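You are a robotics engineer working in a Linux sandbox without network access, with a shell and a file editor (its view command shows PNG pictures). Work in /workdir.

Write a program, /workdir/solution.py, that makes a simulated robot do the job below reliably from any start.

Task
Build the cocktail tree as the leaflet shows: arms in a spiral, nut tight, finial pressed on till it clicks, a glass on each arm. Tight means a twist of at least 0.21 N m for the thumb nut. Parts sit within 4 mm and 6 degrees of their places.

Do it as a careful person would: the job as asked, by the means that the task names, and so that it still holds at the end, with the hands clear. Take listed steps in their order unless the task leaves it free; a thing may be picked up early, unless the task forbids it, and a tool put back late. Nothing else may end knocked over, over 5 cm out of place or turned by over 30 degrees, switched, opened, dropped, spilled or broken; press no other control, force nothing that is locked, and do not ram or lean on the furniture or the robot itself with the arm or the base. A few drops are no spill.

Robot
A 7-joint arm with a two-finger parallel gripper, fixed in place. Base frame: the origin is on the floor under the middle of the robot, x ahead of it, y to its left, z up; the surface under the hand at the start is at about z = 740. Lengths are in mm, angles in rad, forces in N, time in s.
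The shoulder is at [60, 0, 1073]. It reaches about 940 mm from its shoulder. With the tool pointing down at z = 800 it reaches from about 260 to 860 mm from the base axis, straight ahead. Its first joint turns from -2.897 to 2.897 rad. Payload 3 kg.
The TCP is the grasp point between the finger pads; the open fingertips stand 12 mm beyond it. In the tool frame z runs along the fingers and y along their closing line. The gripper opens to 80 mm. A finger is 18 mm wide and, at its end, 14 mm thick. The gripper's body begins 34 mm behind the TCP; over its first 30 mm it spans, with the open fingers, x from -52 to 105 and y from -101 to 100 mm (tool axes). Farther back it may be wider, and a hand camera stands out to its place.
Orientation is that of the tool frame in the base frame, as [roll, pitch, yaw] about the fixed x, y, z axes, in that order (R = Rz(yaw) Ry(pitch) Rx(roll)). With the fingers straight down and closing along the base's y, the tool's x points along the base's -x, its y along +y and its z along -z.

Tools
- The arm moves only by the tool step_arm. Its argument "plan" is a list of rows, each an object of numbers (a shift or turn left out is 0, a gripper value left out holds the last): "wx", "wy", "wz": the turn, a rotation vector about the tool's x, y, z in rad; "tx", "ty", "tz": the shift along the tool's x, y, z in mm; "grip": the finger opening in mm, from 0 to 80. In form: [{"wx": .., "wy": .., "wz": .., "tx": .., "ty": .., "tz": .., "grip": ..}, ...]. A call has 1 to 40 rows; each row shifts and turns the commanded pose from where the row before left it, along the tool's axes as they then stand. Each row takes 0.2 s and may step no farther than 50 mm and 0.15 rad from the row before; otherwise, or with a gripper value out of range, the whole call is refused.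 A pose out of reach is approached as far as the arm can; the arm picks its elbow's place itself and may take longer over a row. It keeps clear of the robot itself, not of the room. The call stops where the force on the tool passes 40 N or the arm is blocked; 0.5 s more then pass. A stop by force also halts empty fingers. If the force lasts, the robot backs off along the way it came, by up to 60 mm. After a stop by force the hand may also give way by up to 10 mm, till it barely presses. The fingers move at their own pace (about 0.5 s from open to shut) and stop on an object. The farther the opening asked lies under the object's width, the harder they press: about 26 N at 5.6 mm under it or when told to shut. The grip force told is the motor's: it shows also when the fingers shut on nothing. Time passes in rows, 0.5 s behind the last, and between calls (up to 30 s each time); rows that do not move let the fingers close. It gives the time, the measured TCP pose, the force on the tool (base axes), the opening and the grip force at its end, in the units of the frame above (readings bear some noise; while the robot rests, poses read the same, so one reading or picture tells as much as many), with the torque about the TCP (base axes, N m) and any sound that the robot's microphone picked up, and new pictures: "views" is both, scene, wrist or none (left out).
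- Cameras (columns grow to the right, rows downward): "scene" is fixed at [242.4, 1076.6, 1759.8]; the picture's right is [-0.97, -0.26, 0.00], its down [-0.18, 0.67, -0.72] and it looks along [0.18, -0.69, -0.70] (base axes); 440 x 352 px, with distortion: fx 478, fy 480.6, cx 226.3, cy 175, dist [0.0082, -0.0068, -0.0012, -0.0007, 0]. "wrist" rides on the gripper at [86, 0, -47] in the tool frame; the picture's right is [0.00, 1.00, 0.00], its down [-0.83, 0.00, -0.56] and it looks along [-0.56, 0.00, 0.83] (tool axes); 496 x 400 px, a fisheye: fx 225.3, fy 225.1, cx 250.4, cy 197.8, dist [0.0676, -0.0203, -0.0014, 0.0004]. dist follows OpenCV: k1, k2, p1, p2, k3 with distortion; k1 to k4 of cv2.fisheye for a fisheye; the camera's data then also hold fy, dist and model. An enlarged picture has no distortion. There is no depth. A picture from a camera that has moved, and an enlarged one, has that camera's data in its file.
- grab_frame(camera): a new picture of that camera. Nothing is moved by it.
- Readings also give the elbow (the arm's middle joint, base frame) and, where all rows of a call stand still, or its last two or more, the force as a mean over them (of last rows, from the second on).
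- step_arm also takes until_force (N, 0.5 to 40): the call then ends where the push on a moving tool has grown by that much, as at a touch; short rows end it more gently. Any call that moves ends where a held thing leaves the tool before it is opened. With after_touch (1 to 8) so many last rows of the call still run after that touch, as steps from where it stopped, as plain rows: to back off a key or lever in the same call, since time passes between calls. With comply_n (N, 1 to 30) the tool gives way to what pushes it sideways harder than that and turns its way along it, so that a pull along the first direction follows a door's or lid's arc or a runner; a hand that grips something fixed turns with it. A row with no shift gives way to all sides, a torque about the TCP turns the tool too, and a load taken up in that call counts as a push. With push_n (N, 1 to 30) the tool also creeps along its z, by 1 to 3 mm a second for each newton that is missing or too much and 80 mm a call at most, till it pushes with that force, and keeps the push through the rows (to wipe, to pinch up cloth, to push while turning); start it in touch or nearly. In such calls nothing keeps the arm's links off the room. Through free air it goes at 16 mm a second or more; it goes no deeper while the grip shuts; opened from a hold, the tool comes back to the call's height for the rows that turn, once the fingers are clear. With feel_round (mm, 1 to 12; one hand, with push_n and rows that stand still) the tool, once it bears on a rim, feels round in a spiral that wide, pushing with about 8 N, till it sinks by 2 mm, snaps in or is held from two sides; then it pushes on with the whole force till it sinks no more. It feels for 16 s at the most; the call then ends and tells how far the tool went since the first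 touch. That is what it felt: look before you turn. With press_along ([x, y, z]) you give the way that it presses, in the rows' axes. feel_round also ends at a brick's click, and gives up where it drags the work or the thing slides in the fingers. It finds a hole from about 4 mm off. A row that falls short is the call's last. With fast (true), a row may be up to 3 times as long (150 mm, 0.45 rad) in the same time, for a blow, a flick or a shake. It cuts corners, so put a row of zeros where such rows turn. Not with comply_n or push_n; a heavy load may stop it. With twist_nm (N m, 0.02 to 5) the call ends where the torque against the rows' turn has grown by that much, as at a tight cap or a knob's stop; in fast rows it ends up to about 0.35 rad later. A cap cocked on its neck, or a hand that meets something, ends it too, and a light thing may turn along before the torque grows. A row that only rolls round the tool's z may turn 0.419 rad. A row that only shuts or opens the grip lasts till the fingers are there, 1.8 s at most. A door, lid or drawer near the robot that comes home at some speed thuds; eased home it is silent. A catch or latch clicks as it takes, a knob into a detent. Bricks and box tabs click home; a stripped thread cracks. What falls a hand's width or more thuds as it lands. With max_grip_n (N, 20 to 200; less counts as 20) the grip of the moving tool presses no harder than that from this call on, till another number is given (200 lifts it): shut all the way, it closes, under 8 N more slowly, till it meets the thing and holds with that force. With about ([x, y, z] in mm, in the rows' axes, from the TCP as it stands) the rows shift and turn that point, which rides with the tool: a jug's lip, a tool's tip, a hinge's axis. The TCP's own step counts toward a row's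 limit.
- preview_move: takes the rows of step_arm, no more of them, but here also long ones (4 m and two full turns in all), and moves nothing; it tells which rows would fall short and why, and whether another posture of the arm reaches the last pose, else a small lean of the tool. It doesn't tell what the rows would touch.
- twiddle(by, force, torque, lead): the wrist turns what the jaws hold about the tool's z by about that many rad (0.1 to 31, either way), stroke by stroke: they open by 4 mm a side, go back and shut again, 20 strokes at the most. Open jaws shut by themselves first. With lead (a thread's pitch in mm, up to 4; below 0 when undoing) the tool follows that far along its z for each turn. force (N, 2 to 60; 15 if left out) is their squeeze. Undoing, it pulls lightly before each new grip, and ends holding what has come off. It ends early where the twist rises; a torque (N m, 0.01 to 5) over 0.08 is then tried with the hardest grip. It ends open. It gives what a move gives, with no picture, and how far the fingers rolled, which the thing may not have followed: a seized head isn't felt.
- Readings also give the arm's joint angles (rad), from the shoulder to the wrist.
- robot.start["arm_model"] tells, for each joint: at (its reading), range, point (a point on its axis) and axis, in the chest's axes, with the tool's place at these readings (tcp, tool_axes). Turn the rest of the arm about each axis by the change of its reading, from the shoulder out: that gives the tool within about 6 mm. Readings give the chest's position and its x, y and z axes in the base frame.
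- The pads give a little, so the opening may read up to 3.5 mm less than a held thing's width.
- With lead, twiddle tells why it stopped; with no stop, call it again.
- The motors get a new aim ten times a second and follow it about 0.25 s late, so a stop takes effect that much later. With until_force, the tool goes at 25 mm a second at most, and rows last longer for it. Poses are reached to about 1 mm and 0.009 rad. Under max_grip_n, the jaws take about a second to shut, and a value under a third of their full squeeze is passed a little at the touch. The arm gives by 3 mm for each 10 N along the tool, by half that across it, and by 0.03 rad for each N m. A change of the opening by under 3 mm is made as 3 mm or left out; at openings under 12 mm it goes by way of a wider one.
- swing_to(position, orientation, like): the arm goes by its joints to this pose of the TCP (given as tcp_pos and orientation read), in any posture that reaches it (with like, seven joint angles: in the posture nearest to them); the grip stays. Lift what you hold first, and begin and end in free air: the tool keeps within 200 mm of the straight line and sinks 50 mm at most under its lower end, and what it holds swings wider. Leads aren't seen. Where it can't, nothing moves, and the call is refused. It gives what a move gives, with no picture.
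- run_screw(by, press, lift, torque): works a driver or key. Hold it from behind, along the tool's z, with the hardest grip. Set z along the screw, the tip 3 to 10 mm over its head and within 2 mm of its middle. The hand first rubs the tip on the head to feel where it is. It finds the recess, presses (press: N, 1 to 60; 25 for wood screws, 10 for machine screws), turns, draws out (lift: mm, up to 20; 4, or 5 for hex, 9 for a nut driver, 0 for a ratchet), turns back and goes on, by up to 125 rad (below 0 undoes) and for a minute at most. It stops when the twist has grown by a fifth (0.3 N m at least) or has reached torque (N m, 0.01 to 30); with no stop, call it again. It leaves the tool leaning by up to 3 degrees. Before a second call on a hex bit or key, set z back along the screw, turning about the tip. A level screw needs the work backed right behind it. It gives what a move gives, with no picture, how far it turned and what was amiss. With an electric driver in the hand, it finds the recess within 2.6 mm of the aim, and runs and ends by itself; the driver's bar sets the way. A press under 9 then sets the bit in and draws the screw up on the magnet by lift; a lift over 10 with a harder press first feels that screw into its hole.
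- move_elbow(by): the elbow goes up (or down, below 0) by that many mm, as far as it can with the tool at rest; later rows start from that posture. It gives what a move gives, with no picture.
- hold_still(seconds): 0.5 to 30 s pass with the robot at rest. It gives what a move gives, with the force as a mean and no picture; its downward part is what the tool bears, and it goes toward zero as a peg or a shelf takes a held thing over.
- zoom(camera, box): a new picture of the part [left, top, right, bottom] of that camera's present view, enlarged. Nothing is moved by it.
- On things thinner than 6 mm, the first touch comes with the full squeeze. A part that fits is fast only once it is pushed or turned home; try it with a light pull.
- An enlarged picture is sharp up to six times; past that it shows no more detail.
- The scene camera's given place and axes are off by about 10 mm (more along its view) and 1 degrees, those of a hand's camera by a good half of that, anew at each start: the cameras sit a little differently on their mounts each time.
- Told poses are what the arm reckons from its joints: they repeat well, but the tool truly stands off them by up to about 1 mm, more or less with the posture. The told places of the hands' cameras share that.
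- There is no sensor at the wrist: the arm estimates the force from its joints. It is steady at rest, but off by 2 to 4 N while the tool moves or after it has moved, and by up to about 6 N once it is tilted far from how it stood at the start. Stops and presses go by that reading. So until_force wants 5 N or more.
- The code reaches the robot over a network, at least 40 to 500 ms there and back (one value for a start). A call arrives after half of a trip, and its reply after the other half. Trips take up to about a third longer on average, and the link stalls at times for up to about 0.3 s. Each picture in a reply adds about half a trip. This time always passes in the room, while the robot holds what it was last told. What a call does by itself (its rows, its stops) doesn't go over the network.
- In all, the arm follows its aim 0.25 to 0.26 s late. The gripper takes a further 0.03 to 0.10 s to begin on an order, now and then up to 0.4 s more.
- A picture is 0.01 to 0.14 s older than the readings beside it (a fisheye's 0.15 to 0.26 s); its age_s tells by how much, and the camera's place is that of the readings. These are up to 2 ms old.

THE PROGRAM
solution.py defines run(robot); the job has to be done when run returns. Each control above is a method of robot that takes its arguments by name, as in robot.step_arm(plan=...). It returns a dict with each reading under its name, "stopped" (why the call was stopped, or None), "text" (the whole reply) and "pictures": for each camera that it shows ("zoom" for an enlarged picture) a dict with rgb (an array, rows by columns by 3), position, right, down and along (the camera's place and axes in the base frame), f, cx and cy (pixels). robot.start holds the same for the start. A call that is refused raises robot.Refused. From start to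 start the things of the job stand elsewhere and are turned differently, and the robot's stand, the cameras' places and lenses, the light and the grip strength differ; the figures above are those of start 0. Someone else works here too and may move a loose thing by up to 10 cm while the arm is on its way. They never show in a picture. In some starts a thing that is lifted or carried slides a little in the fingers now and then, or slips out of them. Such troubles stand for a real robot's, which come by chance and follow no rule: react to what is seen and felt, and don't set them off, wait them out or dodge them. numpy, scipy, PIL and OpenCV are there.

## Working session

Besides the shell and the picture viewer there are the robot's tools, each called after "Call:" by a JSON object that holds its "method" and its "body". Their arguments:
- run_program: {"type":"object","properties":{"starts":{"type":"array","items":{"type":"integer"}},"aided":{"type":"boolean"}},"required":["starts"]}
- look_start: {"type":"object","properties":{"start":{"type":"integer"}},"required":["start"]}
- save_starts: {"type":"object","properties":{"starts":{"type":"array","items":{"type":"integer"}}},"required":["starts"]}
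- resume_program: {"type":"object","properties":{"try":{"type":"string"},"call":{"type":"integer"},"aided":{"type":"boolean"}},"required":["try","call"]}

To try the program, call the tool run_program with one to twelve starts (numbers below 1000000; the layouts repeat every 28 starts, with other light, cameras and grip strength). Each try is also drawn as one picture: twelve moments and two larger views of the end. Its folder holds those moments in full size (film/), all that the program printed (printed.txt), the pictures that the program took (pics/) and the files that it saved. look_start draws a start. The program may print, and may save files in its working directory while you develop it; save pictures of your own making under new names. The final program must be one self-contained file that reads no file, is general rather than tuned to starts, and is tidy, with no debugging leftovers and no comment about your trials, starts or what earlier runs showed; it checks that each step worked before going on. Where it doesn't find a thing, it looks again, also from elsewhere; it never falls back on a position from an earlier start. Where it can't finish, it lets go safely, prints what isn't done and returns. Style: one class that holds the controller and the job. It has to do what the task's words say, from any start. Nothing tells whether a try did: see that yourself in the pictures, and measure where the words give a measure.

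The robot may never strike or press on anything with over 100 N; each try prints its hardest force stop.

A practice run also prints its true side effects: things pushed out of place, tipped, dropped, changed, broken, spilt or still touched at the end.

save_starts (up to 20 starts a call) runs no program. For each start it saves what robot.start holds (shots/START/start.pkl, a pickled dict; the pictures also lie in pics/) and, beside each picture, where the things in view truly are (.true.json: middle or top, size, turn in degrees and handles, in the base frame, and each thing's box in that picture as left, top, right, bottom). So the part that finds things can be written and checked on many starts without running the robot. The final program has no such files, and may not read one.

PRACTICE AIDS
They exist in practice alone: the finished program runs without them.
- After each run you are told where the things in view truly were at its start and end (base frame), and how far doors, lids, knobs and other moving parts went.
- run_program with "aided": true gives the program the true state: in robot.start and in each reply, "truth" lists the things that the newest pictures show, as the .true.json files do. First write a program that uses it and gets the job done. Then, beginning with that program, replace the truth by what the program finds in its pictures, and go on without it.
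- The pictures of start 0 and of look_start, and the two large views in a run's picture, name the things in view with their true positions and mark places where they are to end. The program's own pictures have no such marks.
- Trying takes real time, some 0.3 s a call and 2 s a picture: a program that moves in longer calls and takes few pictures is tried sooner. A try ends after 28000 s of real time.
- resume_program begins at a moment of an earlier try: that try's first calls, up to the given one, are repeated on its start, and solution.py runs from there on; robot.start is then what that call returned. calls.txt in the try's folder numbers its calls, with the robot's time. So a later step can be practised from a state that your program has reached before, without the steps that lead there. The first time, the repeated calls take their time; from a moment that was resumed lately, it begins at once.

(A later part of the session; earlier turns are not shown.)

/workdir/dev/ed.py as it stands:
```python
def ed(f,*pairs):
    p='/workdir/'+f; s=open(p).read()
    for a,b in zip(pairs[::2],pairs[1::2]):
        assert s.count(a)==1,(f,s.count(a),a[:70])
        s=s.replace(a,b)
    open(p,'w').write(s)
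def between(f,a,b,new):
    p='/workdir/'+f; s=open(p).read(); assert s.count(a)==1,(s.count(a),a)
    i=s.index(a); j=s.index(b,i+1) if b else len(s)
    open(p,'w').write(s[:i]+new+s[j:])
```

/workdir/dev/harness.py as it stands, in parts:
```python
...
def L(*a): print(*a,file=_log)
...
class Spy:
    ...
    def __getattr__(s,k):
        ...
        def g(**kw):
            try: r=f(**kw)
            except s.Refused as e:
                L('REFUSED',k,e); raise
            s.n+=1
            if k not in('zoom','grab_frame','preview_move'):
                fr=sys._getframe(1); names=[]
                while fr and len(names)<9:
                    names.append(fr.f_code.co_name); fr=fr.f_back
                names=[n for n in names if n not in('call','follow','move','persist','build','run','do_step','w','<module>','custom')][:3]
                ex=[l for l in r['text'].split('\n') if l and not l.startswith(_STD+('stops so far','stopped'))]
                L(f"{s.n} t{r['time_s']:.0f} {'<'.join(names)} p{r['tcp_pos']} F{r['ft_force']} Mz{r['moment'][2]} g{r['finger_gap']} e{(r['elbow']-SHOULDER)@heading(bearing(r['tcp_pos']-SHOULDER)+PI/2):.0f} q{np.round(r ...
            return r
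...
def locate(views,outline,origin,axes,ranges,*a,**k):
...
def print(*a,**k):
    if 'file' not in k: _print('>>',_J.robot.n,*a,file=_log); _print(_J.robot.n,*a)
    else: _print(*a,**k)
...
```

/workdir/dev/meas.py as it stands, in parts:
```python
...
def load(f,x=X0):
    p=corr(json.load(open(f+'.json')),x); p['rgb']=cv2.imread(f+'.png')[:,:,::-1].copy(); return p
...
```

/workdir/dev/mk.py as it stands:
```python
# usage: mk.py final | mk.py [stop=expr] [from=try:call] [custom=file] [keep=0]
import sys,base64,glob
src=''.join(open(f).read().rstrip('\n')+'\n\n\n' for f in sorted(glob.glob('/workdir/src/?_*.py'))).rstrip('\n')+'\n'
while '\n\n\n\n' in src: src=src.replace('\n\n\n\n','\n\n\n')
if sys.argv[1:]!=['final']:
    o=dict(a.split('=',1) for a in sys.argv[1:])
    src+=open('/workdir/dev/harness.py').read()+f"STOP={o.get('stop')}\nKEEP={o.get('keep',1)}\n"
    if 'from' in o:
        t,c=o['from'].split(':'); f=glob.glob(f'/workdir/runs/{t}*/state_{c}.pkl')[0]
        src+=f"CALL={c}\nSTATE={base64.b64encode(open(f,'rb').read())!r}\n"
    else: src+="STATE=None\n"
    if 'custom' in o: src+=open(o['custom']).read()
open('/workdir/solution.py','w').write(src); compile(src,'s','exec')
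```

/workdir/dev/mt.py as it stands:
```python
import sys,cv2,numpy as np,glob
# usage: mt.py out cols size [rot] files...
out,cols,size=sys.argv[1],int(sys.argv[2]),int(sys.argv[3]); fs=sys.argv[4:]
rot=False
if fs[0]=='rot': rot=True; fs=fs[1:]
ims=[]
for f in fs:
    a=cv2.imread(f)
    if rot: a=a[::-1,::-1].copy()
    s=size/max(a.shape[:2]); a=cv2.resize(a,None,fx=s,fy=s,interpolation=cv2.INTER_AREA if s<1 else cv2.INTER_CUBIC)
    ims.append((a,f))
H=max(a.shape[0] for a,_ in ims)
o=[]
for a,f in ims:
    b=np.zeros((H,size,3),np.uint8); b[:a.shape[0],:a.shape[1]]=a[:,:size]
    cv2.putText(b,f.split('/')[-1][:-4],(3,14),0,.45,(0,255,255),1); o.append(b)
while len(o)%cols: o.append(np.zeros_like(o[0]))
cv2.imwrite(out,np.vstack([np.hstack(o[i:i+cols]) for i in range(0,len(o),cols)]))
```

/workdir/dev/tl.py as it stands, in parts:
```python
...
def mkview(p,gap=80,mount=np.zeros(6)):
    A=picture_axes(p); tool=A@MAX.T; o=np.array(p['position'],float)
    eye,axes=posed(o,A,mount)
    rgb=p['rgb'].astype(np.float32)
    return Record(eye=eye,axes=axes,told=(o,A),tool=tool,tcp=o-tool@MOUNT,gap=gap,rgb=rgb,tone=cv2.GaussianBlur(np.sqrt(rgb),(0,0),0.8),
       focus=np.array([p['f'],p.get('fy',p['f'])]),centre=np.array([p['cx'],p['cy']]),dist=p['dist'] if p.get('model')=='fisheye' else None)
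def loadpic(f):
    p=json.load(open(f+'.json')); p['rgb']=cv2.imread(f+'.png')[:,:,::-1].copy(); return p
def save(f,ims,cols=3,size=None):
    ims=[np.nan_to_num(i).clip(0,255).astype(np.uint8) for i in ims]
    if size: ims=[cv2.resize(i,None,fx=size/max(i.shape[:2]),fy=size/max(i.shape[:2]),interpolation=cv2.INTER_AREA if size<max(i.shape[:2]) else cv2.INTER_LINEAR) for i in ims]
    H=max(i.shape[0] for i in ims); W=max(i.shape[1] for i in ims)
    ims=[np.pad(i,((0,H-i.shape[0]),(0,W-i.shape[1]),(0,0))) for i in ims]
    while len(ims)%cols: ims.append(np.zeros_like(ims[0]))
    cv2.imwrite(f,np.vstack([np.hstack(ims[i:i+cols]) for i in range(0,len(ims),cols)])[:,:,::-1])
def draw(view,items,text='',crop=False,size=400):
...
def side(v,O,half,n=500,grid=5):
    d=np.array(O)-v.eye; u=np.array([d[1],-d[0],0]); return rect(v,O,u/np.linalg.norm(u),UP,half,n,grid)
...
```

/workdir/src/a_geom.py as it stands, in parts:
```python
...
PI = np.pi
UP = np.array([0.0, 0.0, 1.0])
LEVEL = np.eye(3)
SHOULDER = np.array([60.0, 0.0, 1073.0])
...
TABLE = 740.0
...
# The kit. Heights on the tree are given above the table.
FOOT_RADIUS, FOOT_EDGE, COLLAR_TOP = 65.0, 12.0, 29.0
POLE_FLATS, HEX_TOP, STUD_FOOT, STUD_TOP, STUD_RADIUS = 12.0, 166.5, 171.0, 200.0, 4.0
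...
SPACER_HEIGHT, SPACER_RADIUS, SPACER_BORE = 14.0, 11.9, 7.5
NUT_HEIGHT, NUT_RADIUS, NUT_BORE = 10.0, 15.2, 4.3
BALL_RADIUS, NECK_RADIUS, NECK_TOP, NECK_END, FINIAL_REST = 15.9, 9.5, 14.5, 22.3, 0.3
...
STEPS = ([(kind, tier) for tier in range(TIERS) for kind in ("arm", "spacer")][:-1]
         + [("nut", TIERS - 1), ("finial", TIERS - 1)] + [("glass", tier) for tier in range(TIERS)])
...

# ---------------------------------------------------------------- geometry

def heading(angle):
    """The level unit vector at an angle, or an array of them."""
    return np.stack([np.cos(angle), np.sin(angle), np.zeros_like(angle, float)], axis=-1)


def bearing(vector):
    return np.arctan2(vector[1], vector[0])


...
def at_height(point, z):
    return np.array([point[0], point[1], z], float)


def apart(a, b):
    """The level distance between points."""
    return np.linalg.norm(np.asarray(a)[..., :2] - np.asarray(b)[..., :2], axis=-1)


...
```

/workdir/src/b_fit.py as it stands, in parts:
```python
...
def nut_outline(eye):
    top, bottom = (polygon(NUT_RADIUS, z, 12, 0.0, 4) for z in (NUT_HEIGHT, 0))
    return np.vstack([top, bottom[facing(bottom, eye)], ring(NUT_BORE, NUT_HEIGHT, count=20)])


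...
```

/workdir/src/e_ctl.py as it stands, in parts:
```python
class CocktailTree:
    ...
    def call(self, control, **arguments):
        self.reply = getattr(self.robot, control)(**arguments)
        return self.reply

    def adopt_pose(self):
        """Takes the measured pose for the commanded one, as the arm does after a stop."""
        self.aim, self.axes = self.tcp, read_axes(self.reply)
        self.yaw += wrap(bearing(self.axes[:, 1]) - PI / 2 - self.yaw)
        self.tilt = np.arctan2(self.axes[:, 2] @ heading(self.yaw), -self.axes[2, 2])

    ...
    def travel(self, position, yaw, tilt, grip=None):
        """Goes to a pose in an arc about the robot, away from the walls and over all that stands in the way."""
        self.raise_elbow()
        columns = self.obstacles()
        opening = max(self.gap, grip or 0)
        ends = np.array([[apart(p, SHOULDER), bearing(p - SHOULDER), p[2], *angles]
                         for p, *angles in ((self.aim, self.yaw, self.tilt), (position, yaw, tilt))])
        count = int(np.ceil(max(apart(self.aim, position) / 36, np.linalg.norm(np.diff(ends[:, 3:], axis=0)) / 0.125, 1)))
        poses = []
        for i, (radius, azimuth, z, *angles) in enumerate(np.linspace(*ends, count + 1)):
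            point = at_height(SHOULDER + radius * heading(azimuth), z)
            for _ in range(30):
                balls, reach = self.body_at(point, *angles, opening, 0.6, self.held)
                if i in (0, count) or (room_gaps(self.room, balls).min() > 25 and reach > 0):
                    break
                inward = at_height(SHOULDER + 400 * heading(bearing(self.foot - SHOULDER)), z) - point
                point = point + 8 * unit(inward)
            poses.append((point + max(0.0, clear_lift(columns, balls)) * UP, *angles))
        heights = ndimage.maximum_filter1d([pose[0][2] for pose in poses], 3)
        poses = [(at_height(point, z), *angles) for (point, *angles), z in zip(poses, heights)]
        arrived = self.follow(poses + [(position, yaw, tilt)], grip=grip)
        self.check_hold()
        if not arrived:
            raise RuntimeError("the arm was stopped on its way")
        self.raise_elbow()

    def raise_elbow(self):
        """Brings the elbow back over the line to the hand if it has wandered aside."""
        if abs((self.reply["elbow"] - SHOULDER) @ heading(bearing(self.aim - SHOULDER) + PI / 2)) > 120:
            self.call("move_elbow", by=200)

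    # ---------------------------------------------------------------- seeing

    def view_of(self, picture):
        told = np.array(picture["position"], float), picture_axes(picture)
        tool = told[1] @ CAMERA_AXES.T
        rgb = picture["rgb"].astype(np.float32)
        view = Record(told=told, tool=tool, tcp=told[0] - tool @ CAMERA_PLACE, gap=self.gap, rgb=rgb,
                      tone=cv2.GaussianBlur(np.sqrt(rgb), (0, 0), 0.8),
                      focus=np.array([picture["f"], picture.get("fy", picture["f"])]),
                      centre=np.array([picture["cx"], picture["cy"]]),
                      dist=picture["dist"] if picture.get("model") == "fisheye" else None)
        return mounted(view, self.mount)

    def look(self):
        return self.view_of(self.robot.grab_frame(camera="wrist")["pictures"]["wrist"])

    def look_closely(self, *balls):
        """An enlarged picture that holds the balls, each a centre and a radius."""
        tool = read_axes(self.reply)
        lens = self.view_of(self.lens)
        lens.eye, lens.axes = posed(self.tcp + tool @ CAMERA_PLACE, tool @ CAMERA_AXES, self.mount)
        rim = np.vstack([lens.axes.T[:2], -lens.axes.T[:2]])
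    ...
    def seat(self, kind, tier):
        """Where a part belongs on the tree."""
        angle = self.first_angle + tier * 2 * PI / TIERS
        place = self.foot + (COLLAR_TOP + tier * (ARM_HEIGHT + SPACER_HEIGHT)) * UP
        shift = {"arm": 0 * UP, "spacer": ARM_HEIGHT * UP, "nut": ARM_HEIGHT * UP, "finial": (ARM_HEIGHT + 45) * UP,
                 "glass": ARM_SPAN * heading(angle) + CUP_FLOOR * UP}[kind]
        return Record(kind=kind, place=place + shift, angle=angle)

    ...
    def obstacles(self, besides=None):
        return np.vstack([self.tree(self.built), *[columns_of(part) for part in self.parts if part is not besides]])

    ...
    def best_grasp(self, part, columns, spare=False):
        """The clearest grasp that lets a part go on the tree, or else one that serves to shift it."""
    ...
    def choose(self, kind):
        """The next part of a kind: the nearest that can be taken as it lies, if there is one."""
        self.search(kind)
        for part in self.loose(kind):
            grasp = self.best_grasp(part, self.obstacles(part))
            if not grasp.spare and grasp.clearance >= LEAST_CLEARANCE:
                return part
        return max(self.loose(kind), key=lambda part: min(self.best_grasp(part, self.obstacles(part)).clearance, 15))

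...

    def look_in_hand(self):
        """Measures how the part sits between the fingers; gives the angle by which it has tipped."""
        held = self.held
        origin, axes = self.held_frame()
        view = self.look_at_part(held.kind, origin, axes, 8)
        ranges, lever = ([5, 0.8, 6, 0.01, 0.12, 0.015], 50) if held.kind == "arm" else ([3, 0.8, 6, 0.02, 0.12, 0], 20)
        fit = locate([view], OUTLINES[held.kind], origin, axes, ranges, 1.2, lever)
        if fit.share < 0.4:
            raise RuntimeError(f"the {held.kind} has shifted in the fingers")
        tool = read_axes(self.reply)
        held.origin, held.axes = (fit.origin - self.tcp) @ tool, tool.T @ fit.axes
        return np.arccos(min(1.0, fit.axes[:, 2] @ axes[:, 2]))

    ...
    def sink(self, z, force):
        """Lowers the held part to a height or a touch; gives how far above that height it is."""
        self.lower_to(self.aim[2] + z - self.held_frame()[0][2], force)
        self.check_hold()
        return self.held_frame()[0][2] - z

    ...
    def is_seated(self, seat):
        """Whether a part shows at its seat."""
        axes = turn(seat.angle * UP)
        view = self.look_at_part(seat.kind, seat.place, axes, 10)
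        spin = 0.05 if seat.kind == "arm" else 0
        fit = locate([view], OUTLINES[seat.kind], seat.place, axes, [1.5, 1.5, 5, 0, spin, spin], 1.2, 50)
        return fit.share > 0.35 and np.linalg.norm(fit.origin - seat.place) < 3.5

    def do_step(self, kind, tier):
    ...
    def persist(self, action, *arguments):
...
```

Call:
{"method": "run_program", "body": {"starts": [0]}}

```text
start 0: the program ran to its end; ended at 617 s after 322 calls; force stops 0; side effects: none; picture: runs/015_start0/film.png
truly, at the start (base frame, mm): tree arm middle [506.0, 488.0, 746.0], turned -107.0 degrees; banded shooter glass middle [408.0, -235.0, 768.0], turned 66.0 degrees; tree spacer middle [352.0, -143.0, 747.0], turned -42.0 degrees; tree arm middle [495.0, 315.0, 746.0], turned -116.0 degrees; banded shooter glass middle [647.0, -388.0, 768.0], turned -94.0 degrees; tree spacer middle [307.0, -76.0, 747.0], turned 42.0 degrees; tree arm middle [384.0, 93.0, 746.0], turned -125.0 degrees; banded shooter glass middle [384.0, -351.0, 768.0], turned 40.0 degrees; tree spacer middle [331.0, -35.0, 747.0], turned 144.0 degrees; tree arm middle [654.0, 409.0, 746.0], turned -37.0 degrees; banded shooter glass middle [539.0, -375.0, 768.0], turned 145.0 degrees; tree spacer middle [516.0, -447.0, 747.0], turned 134.0 degrees; tree arm middle [746.0, 257.0, 746.0], turned 17.0 degrees; banded shooter glass middle [643.0, -538.0, 768.0], turned -81.0 degrees; tree spacer middle [573.0, -313.0, 747.0], turned 126.0 degrees; tree arm middle [655.0, 105.0, 746.0], turned 52.0 degrees
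truly, at the end (base frame, mm): tree arm middle [557.0, -11.0, 864.0], turned 15.0 degrees; banded shooter glass middle [408.0, -235.0, 768.0], turned 66.0 degrees; tree spacer middle [508.0, -24.0, 815.0], turned -118.0 degrees; tree arm middle [496.0, -74.0, 801.0], turned -104.0 degrees; banded shooter glass middle [647.0, -388.0, 768.0], turned -94.0 degrees; tree spacer middle [508.0, -24.0, 841.0], turned -106.0 degrees; tree arm middle [460.0, -38.0, 776.0], turned -164.0 degrees; banded shooter glass middle [384.0, -351.0, 768.0], turned 40.0 degrees; tree spacer middle [509.0, -24.0, 789.0], turned 116.0 degrees; tree arm middle [557.0, -11.0, 852.0], turned 15.0 degrees; banded shooter glass middle [539.0, -375.0, 768.0], turned 145.0 degrees; tree spacer middle [508.0, -25.0, 906.0], turned 56.0 degrees; tree arm middle [545.0, -60.0, 826.0], turned -44.0 degrees; banded shooter glass middle [643.0, -538.0, 768.0], turned -81.0 degrees; tree spacer middle [509.0, -24.0, 892.0], turned -133.0 degrees; tree arm middle [557.0, -11.0, 876.0], turned 15.0 degrees
195 Trying again: the arm is not on its seat.
223 Trying again: the arm is not on its seat.
283 Trying again: the spacer is not on its seat.
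287 Trying again: the spacer is no longer there.
307 Trying again: the spacer is not on its seat.
314 Trying again: the spacer is not where it seemed.
320 Trying again: the spacer is not where it seemed.
322 Stopped, as the hand has no room to take the spacer. Not done: spacer 4, arm 5, spacer 5, arm 6, nut 6, finial 6, glass 1, glass 2, glass 3, glass 4, glass 5, glass 6.
```

```bash
cd /workdir; cat > dev/lg.sh <<'EOF'
#!/bin/bash
# lg.sh run from to
awk -v a=$2 -v b=$3 '{n=($1=="=="||$1==">>"||$1=="fit")?$2:$1; if(n+0>=a&&n+0<=b)print}' /workdir/runs/$1*/log.txt | cut -c1-${4:-230}
EOF
chmod +x dev/lg.sh; grep -E '^==|^>>|is_seated|look_in_hand.*|sight_stud share|out of reach|leant|heard|stopped|force on' runs/015_start0/log.txt | sed 's/ F\[[^]]*\] Mz[-0-9.]*//; s/look_in_hand/hand/; s/  */ /g' | cut -c1-170 | head -130
```

```text
== 0 find_foot () 34:37
== 1 calibrate () 34:37
== 11 read_hexagon () 34:50
== 13 survey () 34:52
== 29 make_room () 35:29
== 35 do_step ('arm', 0) 35:46
 fit 45 stud sight_stud share 0.92 at [507.43 -25.17 740. ] d[ 0.09 -0.17 0. ] w[-0. 0. 0.]
 fit 46 arm hand share 0.92 at [635.08 9.94 968.72] d[ 1.02 -0.33 1.62] w[-0. -0.1 0.2]
 fit 52 arm hand share 0.91 at [508.05 -25.13 913.04] d[-0.93 -0.4 -0.97] w[ 0. -0. -0.]
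 fit 56 arm hand share 0.91 at [507.6 -25.23 899.81] d[-0.33 -0.05 0.07] w[-0.1 0. 0.2]
 fit 60 arm is_seated share 0.84 at [507.76 -24.43 771.43] d[-0.5 -0.63 2.43] w[0. 2.5 0.1]
== 60 do_step ('spacer', 0) 36:22
 fit 70 stud sight_stud share 0.93 at [507.9 -24.96 740.01] d[0.46 0.22 0.01] w[ 0. -0. 0.]
 fit 71 spacer hand share 0.76 at [566.55 -28.43 968.54] d[-0.29 -0.06 0.64] w[ 0.1 2.3 -0. ]
77 t176 set_grip<release<fit_spacer p[508.2, -25.7, 910.7] g45.1 e3 q[ 2.5 0. 0.7 -0. ] ['heard: thud']
 fit 79 spacer is_seated share 0.62 at [508.29 -24.77 779.65] d[-0.43 -0.08 -1.35] w[-0. 0. 0.]
== 79 do_step ('arm', 1) 36:46
 fit 89 stud sight_stud share 0.88 at [507.65 -24.96 740. ] d[-0.25 -0. 0. ] w[-0. 0. 0.]
 fit 90 arm hand share 0.95 at [537.96 102.92 958.98] d[ 0.5 0.06 -8.81] w[ 0. -3.9 0.3]
 fit 96 arm hand share 0.93 at [506.78 -25.19 913.49] d[ 0.49 -0.44 0.39] w[-0. 0.1 -0. ]
 fit 101 arm hand share 0.93 at [507.45 -24.9 899.59] d[-0.13 -0.27 0.1 ] w[-0.2 -0. 0.1]
 fit 105 arm is_seated share 0.87 at [507.35 -24.61 797.74] d[-0.26 -0.38 2.74] w[0. 2.9 0.1]
== 105 do_step ('spacer', 1) 37:19
 fit 115 stud sight_stud share 0.95 at [507.96 -24.89 740.01] d[0.31 0.06 0.01] w[-0. 0. 0.]
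 fit 116 spacer hand share 0.83 at [576.57 -29.28 967.96] d[-0.08 0.17 0.05] w[ 0.4 -0.3 0. ]
 fit 124 spacer is_seated share 0.63 at [508.14 -24.38 807.12] d[-0.54 0.05 0.12] w[-0. 0. -0.]
== 124 do_step ('arm', 2) 37:41
 fit 134 stud sight_stud share 0.95 at [507.71 -25.18 740.01] d[-0.25 -0.28 0.01] w[ 0. -0. -0.]
 fit 135 arm hand share 0.91 at [409.75 68.73 967.97] d[0.15 0.16 1.25] w[ 0. -0. 0.1]
 fit 141 arm hand share 0.92 at [506.96 -25.7 913.51] d[-0.08 -0.65 0.37] w[-0.1 0.1 0. ]
 fit 146 arm hand share 0.90 at [507.35 -24.72 899.74] d[-0.4 0.55 -0.03] w[-0.1 -0. 0. ]
 fit 150 arm is_seated share 0.84 at [507.35 -24.86 823.91] d[-0.48 -0.03 2.91] w[0. 3.1 0.1]
== 150 do_step ('spacer', 2) 38:27
 fit 160 stud sight_stud share 0.97 at [507.36 -24.91 740. ] d[-0.35 0.27 0. ] w[-0. 0. -0.]
 fit 161 spacer hand share 0.77 at [586.57 -30.42 967.19] d[ 0.44 -0.13 0.48] w[-0.2 -2.7 -0. ]
 fit 169 spacer is_seated share 0.60 at [507.45 -24.68 834.78] d[-0.1 0.22 1.78] w[0. 0. 0.]
== 169 do_step ('arm', 3) 39:00
 fit 179 stud sight_stud share 0.96 at [507.68 -24.88 740.01] d[0.32 0.03 0.01] w[0. 0. 0.]
 fit 180 arm hand share 0.91 at [376.09 -60.5 967.15] d[0.43 0.15 1.29] w[-0.1 -0. 0.3]
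 fit 186 arm hand share 0.89 at [506.46 -25.53 914.87] d[-0.46 0.06 0.18] w[ 0. 0. -0.]
 fit 191 arm hand share 0.88 at [507.61 -25.27 899.1 ] d[ 0.33 -0.13 -0.27] w[ 0. 0.1 -0.1]
 fit 195 arm is_seated share 0.86 at [507.49 -25.16 850.66] d[-0.26 -0.22 3.66] w[0. 3.1 0.1]
>> 195 Trying again: the arm is not on its seat.
 fit 207 stud sight_stud share 0.96 at [507.62 -24.9 740.01] d[-0.06 -0.03 0.01] w[0. 0. 0.]
 fit 208 arm hand share 0.92 at [376.19 -60.35 967.7 ] d[0.05 0.22 0.91] w[-0. -0.2 -0.1]
 fit 214 arm hand share 0.91 at [507.59 -25.11 914.18] d[-0.17 -0.56 0.01] w[-0.1 -0. -0.1]
 fit 219 arm hand share 0.90 at [507.81 -24.97 899.19] d[0.28 0.28 0.11] w[0. 0.1 0.1]
220 t423 lower_to<sink<fit_arm p[562.1, -10.6, 873.5] g7.3 e-52 q[ 2.3 -0.3 0.8 -3.2] stopped in row 11: the force on the tool changed by as much as was asked; the comman
 fit 223 arm is_seated share 0.54 at [508.28 -25.3 851.78] d[ 0.54 -0.55 4.78] w[ 0. -2.2 0.1]
>> 223 Trying again: the arm is not on its seat.
 fit 248 stud sight_stud share 0.97 at [507.75 -25.13 740. ] d[ 0.13 -0.23 0. ] w[-0. 0. 0.]
 fit 249 arm hand share 0.93 at [376.58 -59.74 968.03] d[-0.08 -0.2 1.14] w[ 0. -0.1 0.4]
 fit 254 arm hand share 0.92 at [507.8 -24.45 914.03] d[-0.08 0.44 0.23] w[ 0. 0.1 -0.4]
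 fit 259 arm hand share 0.90 at [507.84 -25.25 899.3 ] d[ 0.27 -0.22 0.06] w[-0. -0.1 -0.1]
260 t501 lower_to<sink<fit_arm p[562.3, -10.7, 884.9] g7.3 e3 q[ 2.3 -0.1 0.8 -3.4] stopped in row 9: the force on the tool changed by as much as was asked; the commanded
 fit 263 arm is_seated share 0.47 at [507.65 -24.64 849.3 ] d[0.03 0.5 2.3 ] w[ 0. -2.5 -0.1]
== 263 do_step ('spacer', 3) 41:34
 fit 276 stud sight_stud share 0.99 at [507.7 -25.06 740. ] d[-0.05 0.07 0. ] w[-0. -0. -0.]
 fit 277 spacer hand share 0.79 at [579.09 -28.74 967.96] d[-0.46 -0.4 0.06] w[-0.4 0.2 0. ]
 fit 283 spacer is_seated share 0.36 at [507.86 -23.38 862.42] d[0.59 1.58 3.42] w[-0. 0. 0.]
>> 283 Trying again: the spacer is not on its seat.
>> 287 Trying again: the spacer is no longer there.
 fit 299 stud sight_stud share 0.94 at [507.41 -25.09 740. ] d[-0.29 -0.03 -0. ] w[-0. 0. -0.]
 fit 300 spacer hand share 0.77 at [589.74 -28.82 969.16] d[-0.06 -0.29 0.75] w[-0.2 -0.2 -0. ]
304 t587 lower_to<fit_spacer<_p p[505.7, -25.1, 914.1] g23.2 e74 q[ 2.7 0.8 0.2 -0.5] stopped in row 10: the force on the tool changed by as much as was asked; the comman
 fit 307 spacer is_seated share 0.28 at [507.35 -26.39 864.24] d[-0.39 -1.25 5.24] w[ 0. -0. -0.]
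>> 307 Trying again: the spacer is not on its seat.
310 t595 raise_elbow<travel<reach_for p[505.1, -25.1, 984.7] g45.1 e59 q[ 2.7 0.4 0.4 -0.3] ['out of reach, approached as far as the arm can: row 1']
>> 314 Trying again: the spacer is not where it seemed.
>> 320 Trying again: the spacer is not where it seemed.
>> 322 Stopped, as the hand has no room to take the spacer. Not done: spacer 4, arm 5, spacer 5, arm 6, nut 6, finial 6, glass 1, glass 2, glass 3, glass 4, glass 5, glas
```

```bash
cd /workdir; python3 - <<'EOF'
exec(open('/workdir/dev/ed.py').read())
ed('src/a_geom.py','65.0, 12.0, 29.0','65.0, 12.0, 30.0')
ed('src/e_ctl.py','''        return fit.share > 0.35 and np.linalg.norm(fit.origin - seat.place) < 3.5
''','''        return fit.share > 0.45 and np.linalg.norm(fit.origin - seat.place) < 5.5
''','[1.5, 1.5, 5, 0, spin, spin]','[1.5, 1.5, 7, 0, 2 * spin, spin]')
EOF
cat > dev/c1.py <<'EOF'
def custom(j):
    for step in STEPS[:11]:
        if step not in j.built: j.persist(j.do_step,*step)
    j.persist(j.take,'nut')
    j.persist(j.over_stud,bearing(j.foot-SHOULDER))
    j.persist(j.check_hold)
    L('above',j.sink(TABLE+STUD_TOP-20,6))
    j.look_closely((j.tcp,35))
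    r=j.call('twiddle',by=12,force=15,torque=0.35,lead=1.25); L(r['text']); j.adopt_pose()
    j.look_closely((j.tcp,35))
EOF
python3 dev/mk.py from=015:169 custom=dev/c1.py
```

```text
(no output)
```

Call:
{"method": "resume_program", "body": {"try": "015_start0", "call": 169}}

```text
start 0: the program ran to its end; ended at 669 s after 155 calls; force stops 0; side effects: none; picture: runs/016_start0/film.png
truly, at the start (base frame, mm): tree arm middle [506.0, 488.0, 746.0], turned -107.0 degrees; banded shooter glass middle [408.0, -235.0, 768.0], turned 66.0 degrees; tree spacer middle [352.0, -143.0, 747.0], turned -42.0 degrees; tree arm middle [495.0, 315.0, 746.0], turned -116.0 degrees; banded shooter glass middle [647.0, -388.0, 768.0], turned -94.0 degrees; tree spacer middle [307.0, -76.0, 747.0], turned 42.0 degrees; tree arm middle [384.0, 93.0, 746.0], turned -125.0 degrees; banded shooter glass middle [384.0, -351.0, 768.0], turned 40.0 degrees; tree spacer middle [331.0, -35.0, 747.0], turned 144.0 degrees; tree arm middle [654.0, 409.0, 746.0], turned -37.0 degrees; banded shooter glass middle [539.0, -375.0, 768.0], turned 145.0 degrees; tree spacer middle [516.0, -447.0, 747.0], turned 134.0 degrees; tree arm middle [746.0, 257.0, 746.0], turned 17.0 degrees; banded shooter glass middle [643.0, -538.0, 768.0], turned -81.0 degrees; tree spacer middle [573.0, -313.0, 747.0], turned 126.0 degrees; tree arm middle [655.0, 105.0, 746.0], turned 52.0 degrees
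truly, at the end (base frame, mm): tree arm middle [521.0, 24.0, 879.0], turned 75.0 degrees; banded shooter glass middle [408.0, -235.0, 768.0], turned 66.0 degrees; tree spacer middle [508.0, -25.0, 815.0], turned -118.0 degrees; tree arm middle [495.0, -73.0, 801.0], turned -105.0 degrees; banded shooter glass middle [647.0, -388.0, 768.0], turned -94.0 degrees; tree spacer middle [509.0, -24.0, 842.0], turned -107.0 degrees; tree arm middle [460.0, -38.0, 776.0], turned -164.0 degrees; banded shooter glass middle [384.0, -351.0, 768.0], turned 40.0 degrees; tree spacer middle [508.0, -24.0, 789.0], turned 116.0 degrees; tree arm middle [557.0, -11.0, 852.0], turned 15.0 degrees; banded shooter glass middle [539.0, -375.0, 768.0], turned 145.0 degrees; tree spacer middle [509.0, -25.0, 894.0], turned -110.0 degrees; tree arm middle [544.0, -60.0, 826.0], turned -45.0 degrees; tree spacer middle [509.0, -24.0, 868.0], turned -131.0 degrees; tree arm middle [472.0, 11.0, 901.0], turned 135.0 degrees; banded shooter glass middle [222.0, -368.0, 768.0], turned -107.0 degrees
```

```bash
cd /workdir; dev/lg.sh 016 169 300 | grep -E '^==|^>>|is_seated|drag|out of reach|leant|heard|stopped' | sed 's/ F\[[^]]*\] Mz[-0-9.]*//; s/  */ /g' | cut -c1-170; sed -n '/take (.nut/,$p' runs/016_start0/log.txt | cut -c1-330; ls runs/016_start0/pics | tail -4
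```

```text
== 169 do_step ('arm', 3) 13:41
 fit 195 arm is_seated share 0.85 at [507.43 -24.97 850.73] d[-0.2 0.03 2.73] w[0. 3.1 0.1]
== 195 do_step ('spacer', 3) 14:27
 fit 217 spacer is_seated share 0.66 at [507.52 -24.83 862.56] d[-0.16 0.14 2.56] w[ 0. 0. -0.]
== 217 do_step ('arm', 4) 15:04
 fit 243 arm is_seated share 0.84 at [507.52 -25.12 876.64] d[-0.2 0.17 2.64] w[0. 2.9 0.1]
== 243 do_step ('spacer', 4) 15:47
245 t480 raise_elbow<travel<reach_for p[513.4, -449.1, 914.4] g45.4 e-85 q[1.6 0.1 1.2 0.9] ['out of reach, approached as far as the arm can: row 1']
 fit 263 spacer is_seated share 0.72 at [508.23 -24.04 888.2 ] d[0.78 0.27 2.2 ] w[0. 0. 0.]
== 263 do_step ('arm', 5) 16:19
268 t520 descend<drag<take p[674.3, 134.5, 800.7] g0.0 e-117 q[ 1.9 -0.7 0.7 0.8] 
269 t523 lower_to<descend<drag p[674.5, 134.8, 759.1] g0.0 e-116 q[ 1.8 -0.7 0.7 0.8] 
270 t524 descend<drag<take p[678.3, 134.8, 756.6] g0.0 e-116 q[ 1.8 -0.7 0.7 0.8] 
271 t530 drag<take<_p p[579.8, 231.6, 756.6] g0.0 e-123 q[ 2.1 -0.8 0.6 1.1] 
272 t532 drag<take<_p p[583.9, 227.9, 756.4] g0.0 e-123 q[ 2. -0.8 0.6 1.1] 
273 t534 rise<drag<take p[582.9, 227.7, 916.2] g0.0 e-99 q[ 2.1 -0.5 0.8 0.9] 
278 t548 raise_elbow<travel<reach_for p[587.9, 192.7, 913.0] g29.4 e58 q[2.2 0. 0.7 1.7] ['out of reach, approached as far as the arm can: row 1']
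286 t560 raise_elbow<travel<bring_camera p[593.2, 198.0, 755.1] g7.3 e88 q[2.1 0.2 0.5 1.6] ['out of reach, approached as far as the arm can: row 1']
== 304 take ('nut',) 17:33
305 t592 travel<reach_for<take p[433.1, -526.8, 912.9] F[-0.3, 1.8, -0.2] Mz-0.14 g50.4 e-105 q[ 1.8 -0.6  0.9  1.2]  
307 t595 travel<reach_for<take p[433.1, -527.5, 817.9] F[-0.5, 0.6, -1.9] Mz0.09 g50.4 e-114 q[ 1.8 -0.7  0.8  1.3]  
   fit 308 nut locate_part share 0.53 at [ 434.52 -528.26  740.27] d[ 0.66 -1.27  0.27] w[ 0.  -0.  -6.1]
309 t598 descend<grab<take p[433.9, -529.1, 798.2] F[-0.7, 1.7, -1.2] Mz-0.13 g50.4 e-110 q[ 1.8 -0.7  0.8  1.4]  
310 t601 lower_to<descend<grab p[433.7, -529.2, 756.3] F[0.3, 1.5, 0.7] Mz-0.01 g50.4 e-112 q[ 1.7 -0.7  0.7  1.4]  
311 t602 descend<grab<take p[434.7, -529.1, 755.2] F[0.5, 0.9, 0.1] Mz-0.1 g50.4 e-112 q[ 1.7 -0.7  0.7  1.4]  
312 t604 set_grip<grab<take p[434.2, -528.5, 755.3] F[-0.4, 0.6, 0.2] Mz-0.15 g28.6 e-112 q[ 1.7 -0.7  0.7  1.4]  
== 312 over_stud (np.float64(-0.05588040600418538),) 17:43
313 t609 travel<bring_camera<sight_stud p[574.6, -30.0, 980.3] F[-0.5, 1.9, -0.9] Mz0.12 g28.6 e-157 q[ 2.3 -0.7  1.   0.5]  
314 t610 raise_elbow<travel<bring_camera p[574.8, -29.9, 980.5] F[-0.1, 0.2, -1.4] Mz0.03 g28.6 e-78 q[ 2.3 -0.3  0.9  0.2]  ['out of reach, approached as far as the arm can: row 1']
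   fit 315 stud sight_stud share 0.98 at [507.89 -25.07 740.02] d[ 0.42 -0.04  0.02] w[-0.  0.  0.]
   fit 316 nut look_in_hand share 0.91 at [573.31 -29.44 969.45] d[0.64 1.07 4.25] w[-0.3  0.2 -0. ]
317 t613 over_stud<_p p[505.9, -26.1, 976.7] F[-0.2, 3.1, -2.5] Mz0.07 g28.6 e-123 q[ 2.5 -0.5  0.9  0.4]  
318 t614 align<over_stud<_p p[505.9, -27.1, 953.3] F[-0.8, 0.4, 0.4] Mz-0.07 g27.4 e-112 q[ 2.5 -0.5  0.8  0.4]  
319 t616 align<over_stud<_p p[507.5, -25.3, 953.9] F[-0.2, 0.7, -2.2] Mz-0.17 g27.4 e-112 q[ 2.5 -0.5  0.8  0.4]  
320 t617 align<over_stud<_p p[508.7, -25.1, 954.8] F[-0.6, 0.3, -1.9] Mz-0.08 g27.4 e-112 q[ 2.5 -0.5  0.8  0.4]  
== 320 check_hold () 17:58
321 t619 lower_to<sink<_run_code p[510.6, -25.7, 939.3] F[2.0, 1.1, -1.3] Mz0.03 g27.4 e-98 q[ 2.5 -0.5  0.7  0.3] stopped in row 5: the force on the tool changed by as much as was asked; the commanded pose now lies on the row's line, as far along as the tool got 
above 8.257193365113494
323 t668 _run_code<_run_module_as_main p[508.5, -24.9, 935.5] F[0.2, 1.0, -2.6] Mz-0.07 g42.3 e-178 q[ 2.5 -0.8  0.9 -0. ]  ['fingers rolled: 12.008', 'strokes: 6']
time_s: 668.2
tcp_pos: [508.5, -24.9, 935.5]
orientation: [3.135, -0.01, -2.632]
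ft_force: [0.2, 1.0, -2.6]
mean force: [0.18, 0.85, -2.49]
moment: [-0.09, -0.24, -0.07]
finger_gap: 42.3
grip_force: 0.1
joint angles: [-1.735, 0.592, 1.662, 2.487, -0.785, 0.902, -0.003]
elbow: [112.8, -181.1, 1338.9]
chest position: [0.0, 0.1, 1073.1]
chest axes: [[1.0, 0.0, 0.0], [0.0, 1.0, 0.0], [0.0, 0.0, 1.0]]
fingers rolled: 12.008
strokes: 6
367_zoom.json
367_zoom.png
370_zoom.json
370_zoom.png
```

```bash
cd /workdir; python3 dev/mt.py v/a.png 4 400 runs/016_start0/fits/{308_nut,316_nut}.jpg runs/016_start0/pics/{367,370}_zoom.png; tail -3 runs/016_start0/log.txt
```

```text
chest axes: [[1.0, 0.0, 0.0], [0.0, 1.0, 0.0], [0.0, 0.0, 1.0]]
fingers rolled: 12.008
strokes: 6
```

View /workdir/v/a.png

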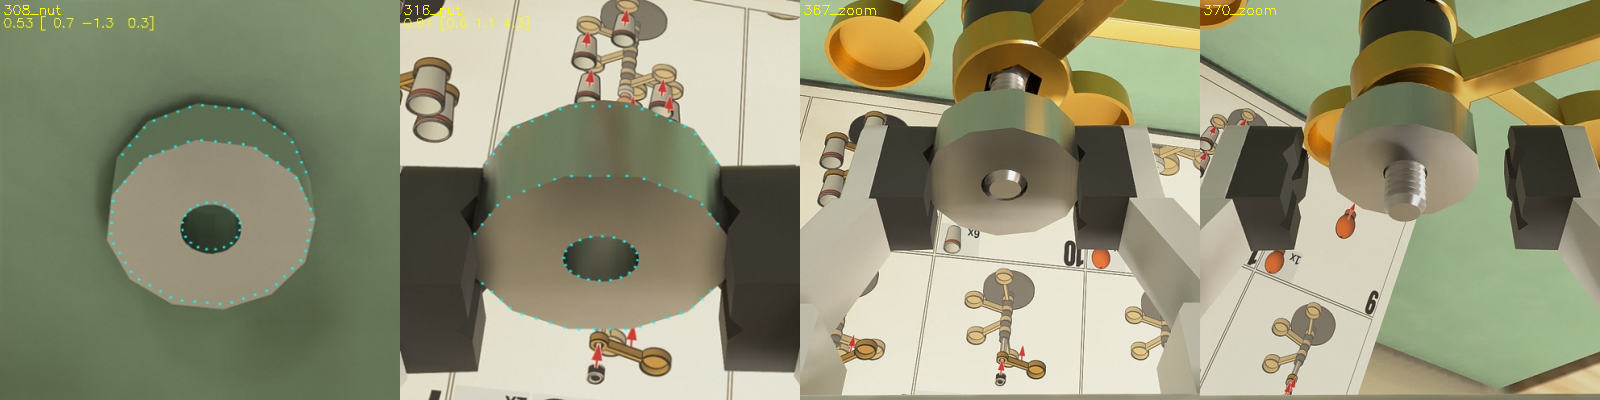

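```bash
cd /workdir; cat >> dev/tl.py <<'EOF'
def loadfit(f):
    v,o,A,rg,a,k=pickle.load(open(f,'rb')); v=Record(**v); v.rgb=cv2.imdecode(v.rgb,1).astype(np.float32); v.tone=cv2.GaussianBlur(np.sqrt(v.rgb),(0,0),0.8); return v,o,A
def loadstate(run):
    return pickle.load(open(sorted(glob.glob(f'/workdir/runs/{run}*/state_*.pkl'),key=lambda f:int(f.split('_')[-1][:-4]))[-1],'rb'))
EOF
python3 - <<'EOF'
exec(open('/workdir/dev/tl.py').read())
st=loadstate('016')
v,o,A=loadfit('runs/016_start0/fits/308_nut.pkl')
r=locate([v],nut_outline,o,A,[5,5,6,0,0,.27],1.,15); print(r.origin,r.share)
ims=[]
for n,g in((367,27),(370,42)):
    v=mkview(loadpic(f'runs/016_start0/pics/{n}_zoom'),g,st['mount'])
    r=locate([v],nut_outline,st['foot']+182*UP,LEVEL,[2,2,12,0.03,0.03,.27],1.,15); print(r.origin,r.share,v.tcp)
    ims.append(side(v,st['foot']+182*UP,25,450)); ims.append(draw(v,[(nut_outline,r.origin,r.axes),(stud_outline,st['foot'],LEVEL)],size=450))
save('v/a.png',ims[2:],2)
EOF
```

```text
[ 434.99 -526.27  743.84] 0.9858767
[507.31 -25.17 930.24] 0.9537046 [510.09 -25.44 939.2 ]
[508.19 -24.82 921.65] 0.79651475 [508.51 -24.8  935.46]
```

View /workdir/v/a.png

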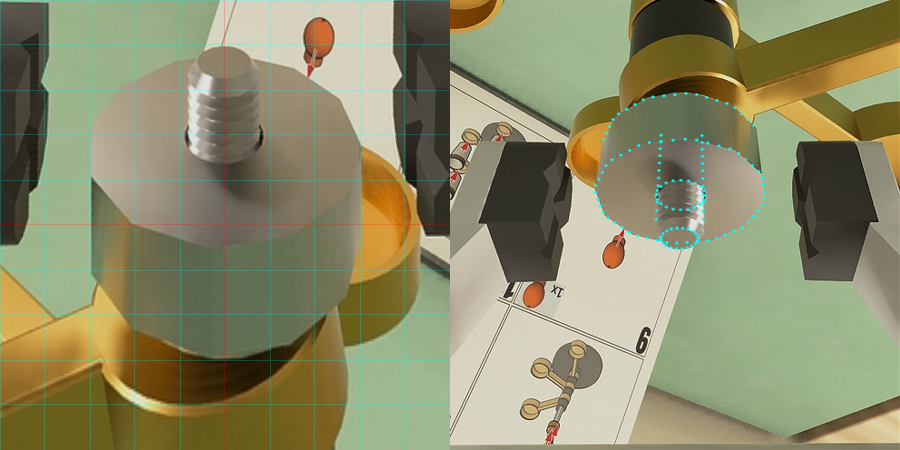

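```bash
cd /workdir; python3 - <<'EOF'
exec(open('/workdir/dev/ed.py').read())
ed('src/a_geom.py','NUT_HEIGHT, NUT_RADIUS, NUT_BORE = 10.0, 15.2, 4.3','NUT_HEIGHT, NUT_BOSS, NUT_RADIUS, NUT_BORE = 14.0, 4.0, 15.2, 4.3')
ed('src/b_fit.py','for z in (NUT_HEIGHT, 0))','for z in (NUT_HEIGHT, NUT_BOSS))')
between('src/e_ctl.py','    def raise_elbow','    # ------','''    def raise_elbow(self):
        """Brings the elbow back over the line to the hand if it has wandered aside."""
        if abs((self.reply["elbow"] - SHOULDER) @ heading(bearing(self.aim - SHOULDER) + PI / 2)) > 120:
            self.call("move_elbow", by=200)
            self.adopt_pose()
        if np.linalg.norm(self.aim - self.tcp) > 2.0:
            self.adopt_pose()

    def square_shoulder(self):
        """Undoes a twist of the upper arm, high above the table."""
        if abs(self.reply["joint angles"][2]) < 0.8:
            return
        azimuth = bearing(self.aim - SHOULDER)
        radius = np.clip(apart(self.aim, SHOULDER), 420, 520)
        self.travel(at_height(SHOULDER + radius * heading(azimuth), TABLE + 310),
                    np.clip(self.yaw, azimuth - 1.5, azimuth + 3.0), 0.0)
        joints = self.reply["joint angles"]
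        like = [azimuth, 0.0, 0.0, joints[3], 0.0, joints[5], azimuth - self.yaw]
        try:
            self.call("swing_to", position=self.reply["tcp_pos"], orientation=self.reply["orientation"],
                      like=[float(angle) for angle in like])
        except self.robot.Refused:
            return
        self.adopt_pose()

''')
ed('src/e_ctl.py','''        self.raise_elbow()

    def calibrate''','''        self.square_shoulder()

    def calibrate''',
'''        grasp = self.best_grasp(part, self.obstacles(part))
        if grasp.clearance < 0:
            self.doubted''','''        self.square_shoulder()
        grasp = self.best_grasp(part, self.obstacles(part))
        if grasp.clearance < 0:
            self.doubted''')
ed('dev/harness.py',"q{np.round(r['joint angles'][3:],1)}","q{np.round(r['joint angles'][2::2],1)}")
EOF
cat > dev/c1.py <<'EOF'
def custom(j):
    j.persist(j.take,'nut')
    j.persist(j.over_stud,bearing(j.foot-SHOULDER))
    j.persist(j.check_hold)
    L('above',j.sink(TABLE+STUD_FOOT+5,7))
    seat=j.seat('nut',5)
    for i in range(4):
        r=j.call('twiddle',by=20,force=15,torque=0.35,lead=1.25); j.adopt_pose()
        j.is_seated(seat)
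        if r['stopped'] or 'rolled: 20' not in r['text'] and 'rolled: 19.9' not in r['text']: break
    L(r['text'],{k:v for k,v in r.items() if k not in ('text','pictures')})
    j.persist(j.rise,60)
    j.is_seated(seat); j.is_seated(j.seat('arm',5)); j.look()
    j.persist(j.check_hold)
EOF
python3 dev/mk.py from=016:304 custom=dev/c1.py
```

```text
(no output)
```

Call:
{"method": "resume_program", "body": {"try": "016_start0", "call": 304}}

```text
start 0: the program ran to its end; ended at 692 s after 25 calls; force stops 0; side effects: none; picture: runs/017_start0/film.png
truly, at the start (base frame, mm): tree arm middle [506.0, 488.0, 746.0], turned -107.0 degrees; banded shooter glass middle [408.0, -235.0, 768.0], turned 66.0 degrees; tree spacer middle [352.0, -143.0, 747.0], turned -42.0 degrees; tree arm middle [495.0, 315.0, 746.0], turned -116.0 degrees; banded shooter glass middle [647.0, -388.0, 768.0], turned -94.0 degrees; tree spacer middle [307.0, -76.0, 747.0], turned 42.0 degrees; tree arm middle [384.0, 93.0, 746.0], turned -125.0 degrees; banded shooter glass middle [384.0, -351.0, 768.0], turned 40.0 degrees; tree spacer middle [331.0, -35.0, 747.0], turned 144.0 degrees; tree arm middle [654.0, 409.0, 746.0], turned -37.0 degrees; banded shooter glass middle [539.0, -375.0, 768.0], turned 145.0 degrees; tree spacer middle [516.0, -447.0, 747.0], turned 134.0 degrees; tree arm middle [746.0, 257.0, 746.0], turned 17.0 degrees; banded shooter glass middle [643.0, -538.0, 768.0], turned -81.0 degrees; tree spacer middle [573.0, -313.0, 747.0], turned 126.0 degrees; tree arm middle [655.0, 105.0, 746.0], turned 52.0 degrees
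truly, at the end (base frame, mm): tree arm middle [521.0, 24.0, 878.0], turned 75.0 degrees; banded shooter glass middle [408.0, -235.0, 768.0], turned 66.0 degrees; tree spacer middle [508.0, -25.0, 815.0], turned -118.0 degrees; tree arm middle [495.0, -73.0, 801.0], turned -105.0 degrees; banded shooter glass middle [647.0, -388.0, 768.0], turned -94.0 degrees; tree spacer middle [509.0, -24.0, 841.0], turned -107.0 degrees; tree arm middle [460.0, -38.0, 776.0], turned -164.0 degrees; banded shooter glass middle [384.0, -351.0, 768.0], turned 40.0 degrees; tree spacer middle [508.0, -24.0, 789.0], turned 116.0 degrees; tree arm middle [557.0, -11.0, 852.0], turned 15.0 degrees; banded shooter glass middle [539.0, -375.0, 768.0], turned 145.0 degrees; tree spacer middle [508.0, -24.0, 894.0], turned -110.0 degrees; tree arm middle [544.0, -60.0, 826.0], turned -45.0 degrees; tree spacer middle [508.0, -24.0, 868.0], turned -131.0 degrees; tree arm middle [472.0, 11.0, 903.0], turned 135.0 degrees; banded shooter glass middle [222.0, -368.0, 768.0], turned -107.0 degrees
```

```bash
cd /workdir; cut -c1-600 runs/017*/log.txt | grep -v -E '^(time_s|tcp_pos|orient|ft_f|mean f|finger_g|grip_f|elbow|chest|joint)'
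```

```text
== 304 take ('nut',) 28:18
305 t586 travel<square_shoulder<reach_for p[480.2, 15.8, 1052.7] F[0.9, 0.7, -1.1] Mz-0.04 g30.2 e-124 q[ 2.3 -0.4  1.2]  
306 t588 raise_elbow<travel<square_shoulder p[480.2, 16.2, 1052.3] F[0.9, 1.4, -1.6] Mz-0.07 g30.2 e-66 q[ 2.6 -0.2  1. ]  ['out of reach, approached as far as the arm can: row 1']
307 t594 square_shoulder<reach_for<take p[480.2, 16.2, 1052.2] F[-0.3, 1.1, -2.5] Mz0.06 g30.2 e2 q[0.  0.  0.8]  
308 t599 travel<reach_for<take p[433.8, -524.8, 914.7] F[0.1, 0.5, -0.9] Mz-0.07 g50.4 e49 q[-0.4  0.3  0.7]  
310 t602 travel<reach_for<take p[433.4, -526.1, 818.8] F[-0.8, 0.7, -1.1] Mz0.04 g50.4 e56 q[-0.3  0.3  0.7]  
   fit 311 nut locate_part share 0.98 at [ 435.13 -525.59  739.75] d[ 0.28  1.5  -0.25] w[ 0.   0.  -7.4]
312 t604 descend<grab<take p[434.7, -526.1, 800.2] F[0.4, 1.3, -1.7] Mz-0.11 g50.4 e61 q[-0.4  0.4  0.8]  
313 t608 lower_to<descend<grab p[435.6, -525.6, 758.6] F[-0.6, 1.4, -0.6] Mz0.03 g50.4 e62 q[-0.3  0.4  0.8]  
314 t609 descend<grab<take p[434.5, -525.9, 755.3] F[-0.4, 0.1, -0.2] Mz-0.05 g50.4 e62 q[-0.3  0.4  0.8]  
315 t611 set_grip<grab<take p[434.7, -526.1, 754.9] F[-0.5, -0.6, -0.5] Mz0.0 g28.3 e61 q[-0.3  0.4  0.8]  
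== 315 over_stud (np.float64(-0.05588040600418538),) 28:36
316 t616 travel<bring_camera<sight_stud p[576.9, -29.0, 982.6] F[0.2, 1.3, -3.0] Mz-0.03 g28.3 e0 q[ 0.  0. -0.]  
   fit 317 stud sight_stud share 0.99 at [507.83 -24.94 740.01] d[0.37 0.09 0.01] w[-0.  0.  0.]
   fit 318 nut look_in_hand share 0.92 at [576.35 -29.03 967.94] d[-0.13 -0.06  0.24] w[0.7 0.5 0. ]
319 t618 over_stud<_p p[507.2, -25.3, 981.3] F[-0.1, 0.5, -1.3] Mz0.09 g28.3 e2 q[ 0.  0. -0.]  
320 t620 align<over_stud<_p p[507.6, -25.3, 957.8] F[0.7, 1.8, -1.3] Mz-0.06 g28.3 e1 q[ 0.  0. -0.]  
321 t621 align<over_stud<_p p[507.6, -25.5, 959.0] F[0.6, 1.7, -1.4] Mz-0.06 g28.3 e1 q[ 0.  0. -0.]  
322 t622 align<over_stud<_p p[508.4, -25.0, 958.7] F[0.3, 1.7, -1.5] Mz-0.1 g28.3 e1 q[ 0.  0. -0.]  
== 322 check_hold () 28:49
323 t624 lower_to<sink<_run_code p[509.3, -25.0, 934.0] F[0.6, 1.0, 0.9] Mz-0.19 g27.7 e0 q[0. 0. 0.] stopped in row 6: the force on the tool changed by as much as was asked; the commanded pose now lies on the row's line, as far along as the tool got 
above 3.3348125672614515
324 t686 _run_code<_run_module_as_main p[507.7, -25.1, 929.7] F[-0.5, 2.2, -2.4] Mz-0.13 g43.4 e2 q[0.1 0.  1.7]  ['fingers rolled: 17.453', 'strokes: 7']
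   fit 325 nut is_seated share 0.74 at [507.72 -25.66 916.52] d[-0.44  0.59  4.52] w[-0. -0. -0.]
moment: [-0.25, -0.13, -0.13]
fingers rolled: 17.453
strokes: 7 {'stopped': None, 'time_s': 686.4, 'tcp_pos': [507.7, -25.1, 929.7], 'orientation': [3.136, 0.002, 1.344], 'ft_force': [-0.5, 2.2, -2.4], 'mean force': [-0.51, 2.18, -2.48], 'moment': [-0.25, -0.13, -0.13], 'finger_gap': 43.4, 'grip_force': 0.0, 'joint angles': [-0.117, -0.063, 0.061, 2.559, 0.002, 0.641, 1.742], 'elbow': [122.8, -2.0, 1393.9], 'chest position': [0.0, 0.1, 1073.1], 'chest axes': [[1.0, 0.0, 0.0], [0.0, 1.0, 0.0], [0.0, 0.0, 1.0]], 'fingers rolled': 17.453, 'strokes': 7}
== 325 rise (60,) 31:45
326 t689 rise<_p p[507.6, -25.2, 990.0] F[-0.5, 2.8, -3.0] Mz-0.13 g43.4 e3 q[0.1 0.  1.7]  
   fit 327 nut is_seated share 0.82 at [507.44 -25.63 916.11] d[-0.21  0.77  4.11] w[-0. -0. -0.]
   fit 328 arm is_seated share 0.75 at [507.72 -25.34 903.45] d[-0.21  0.37  3.45] w[0.  5.7 0.1]
== 329 check_hold () 31:50
```

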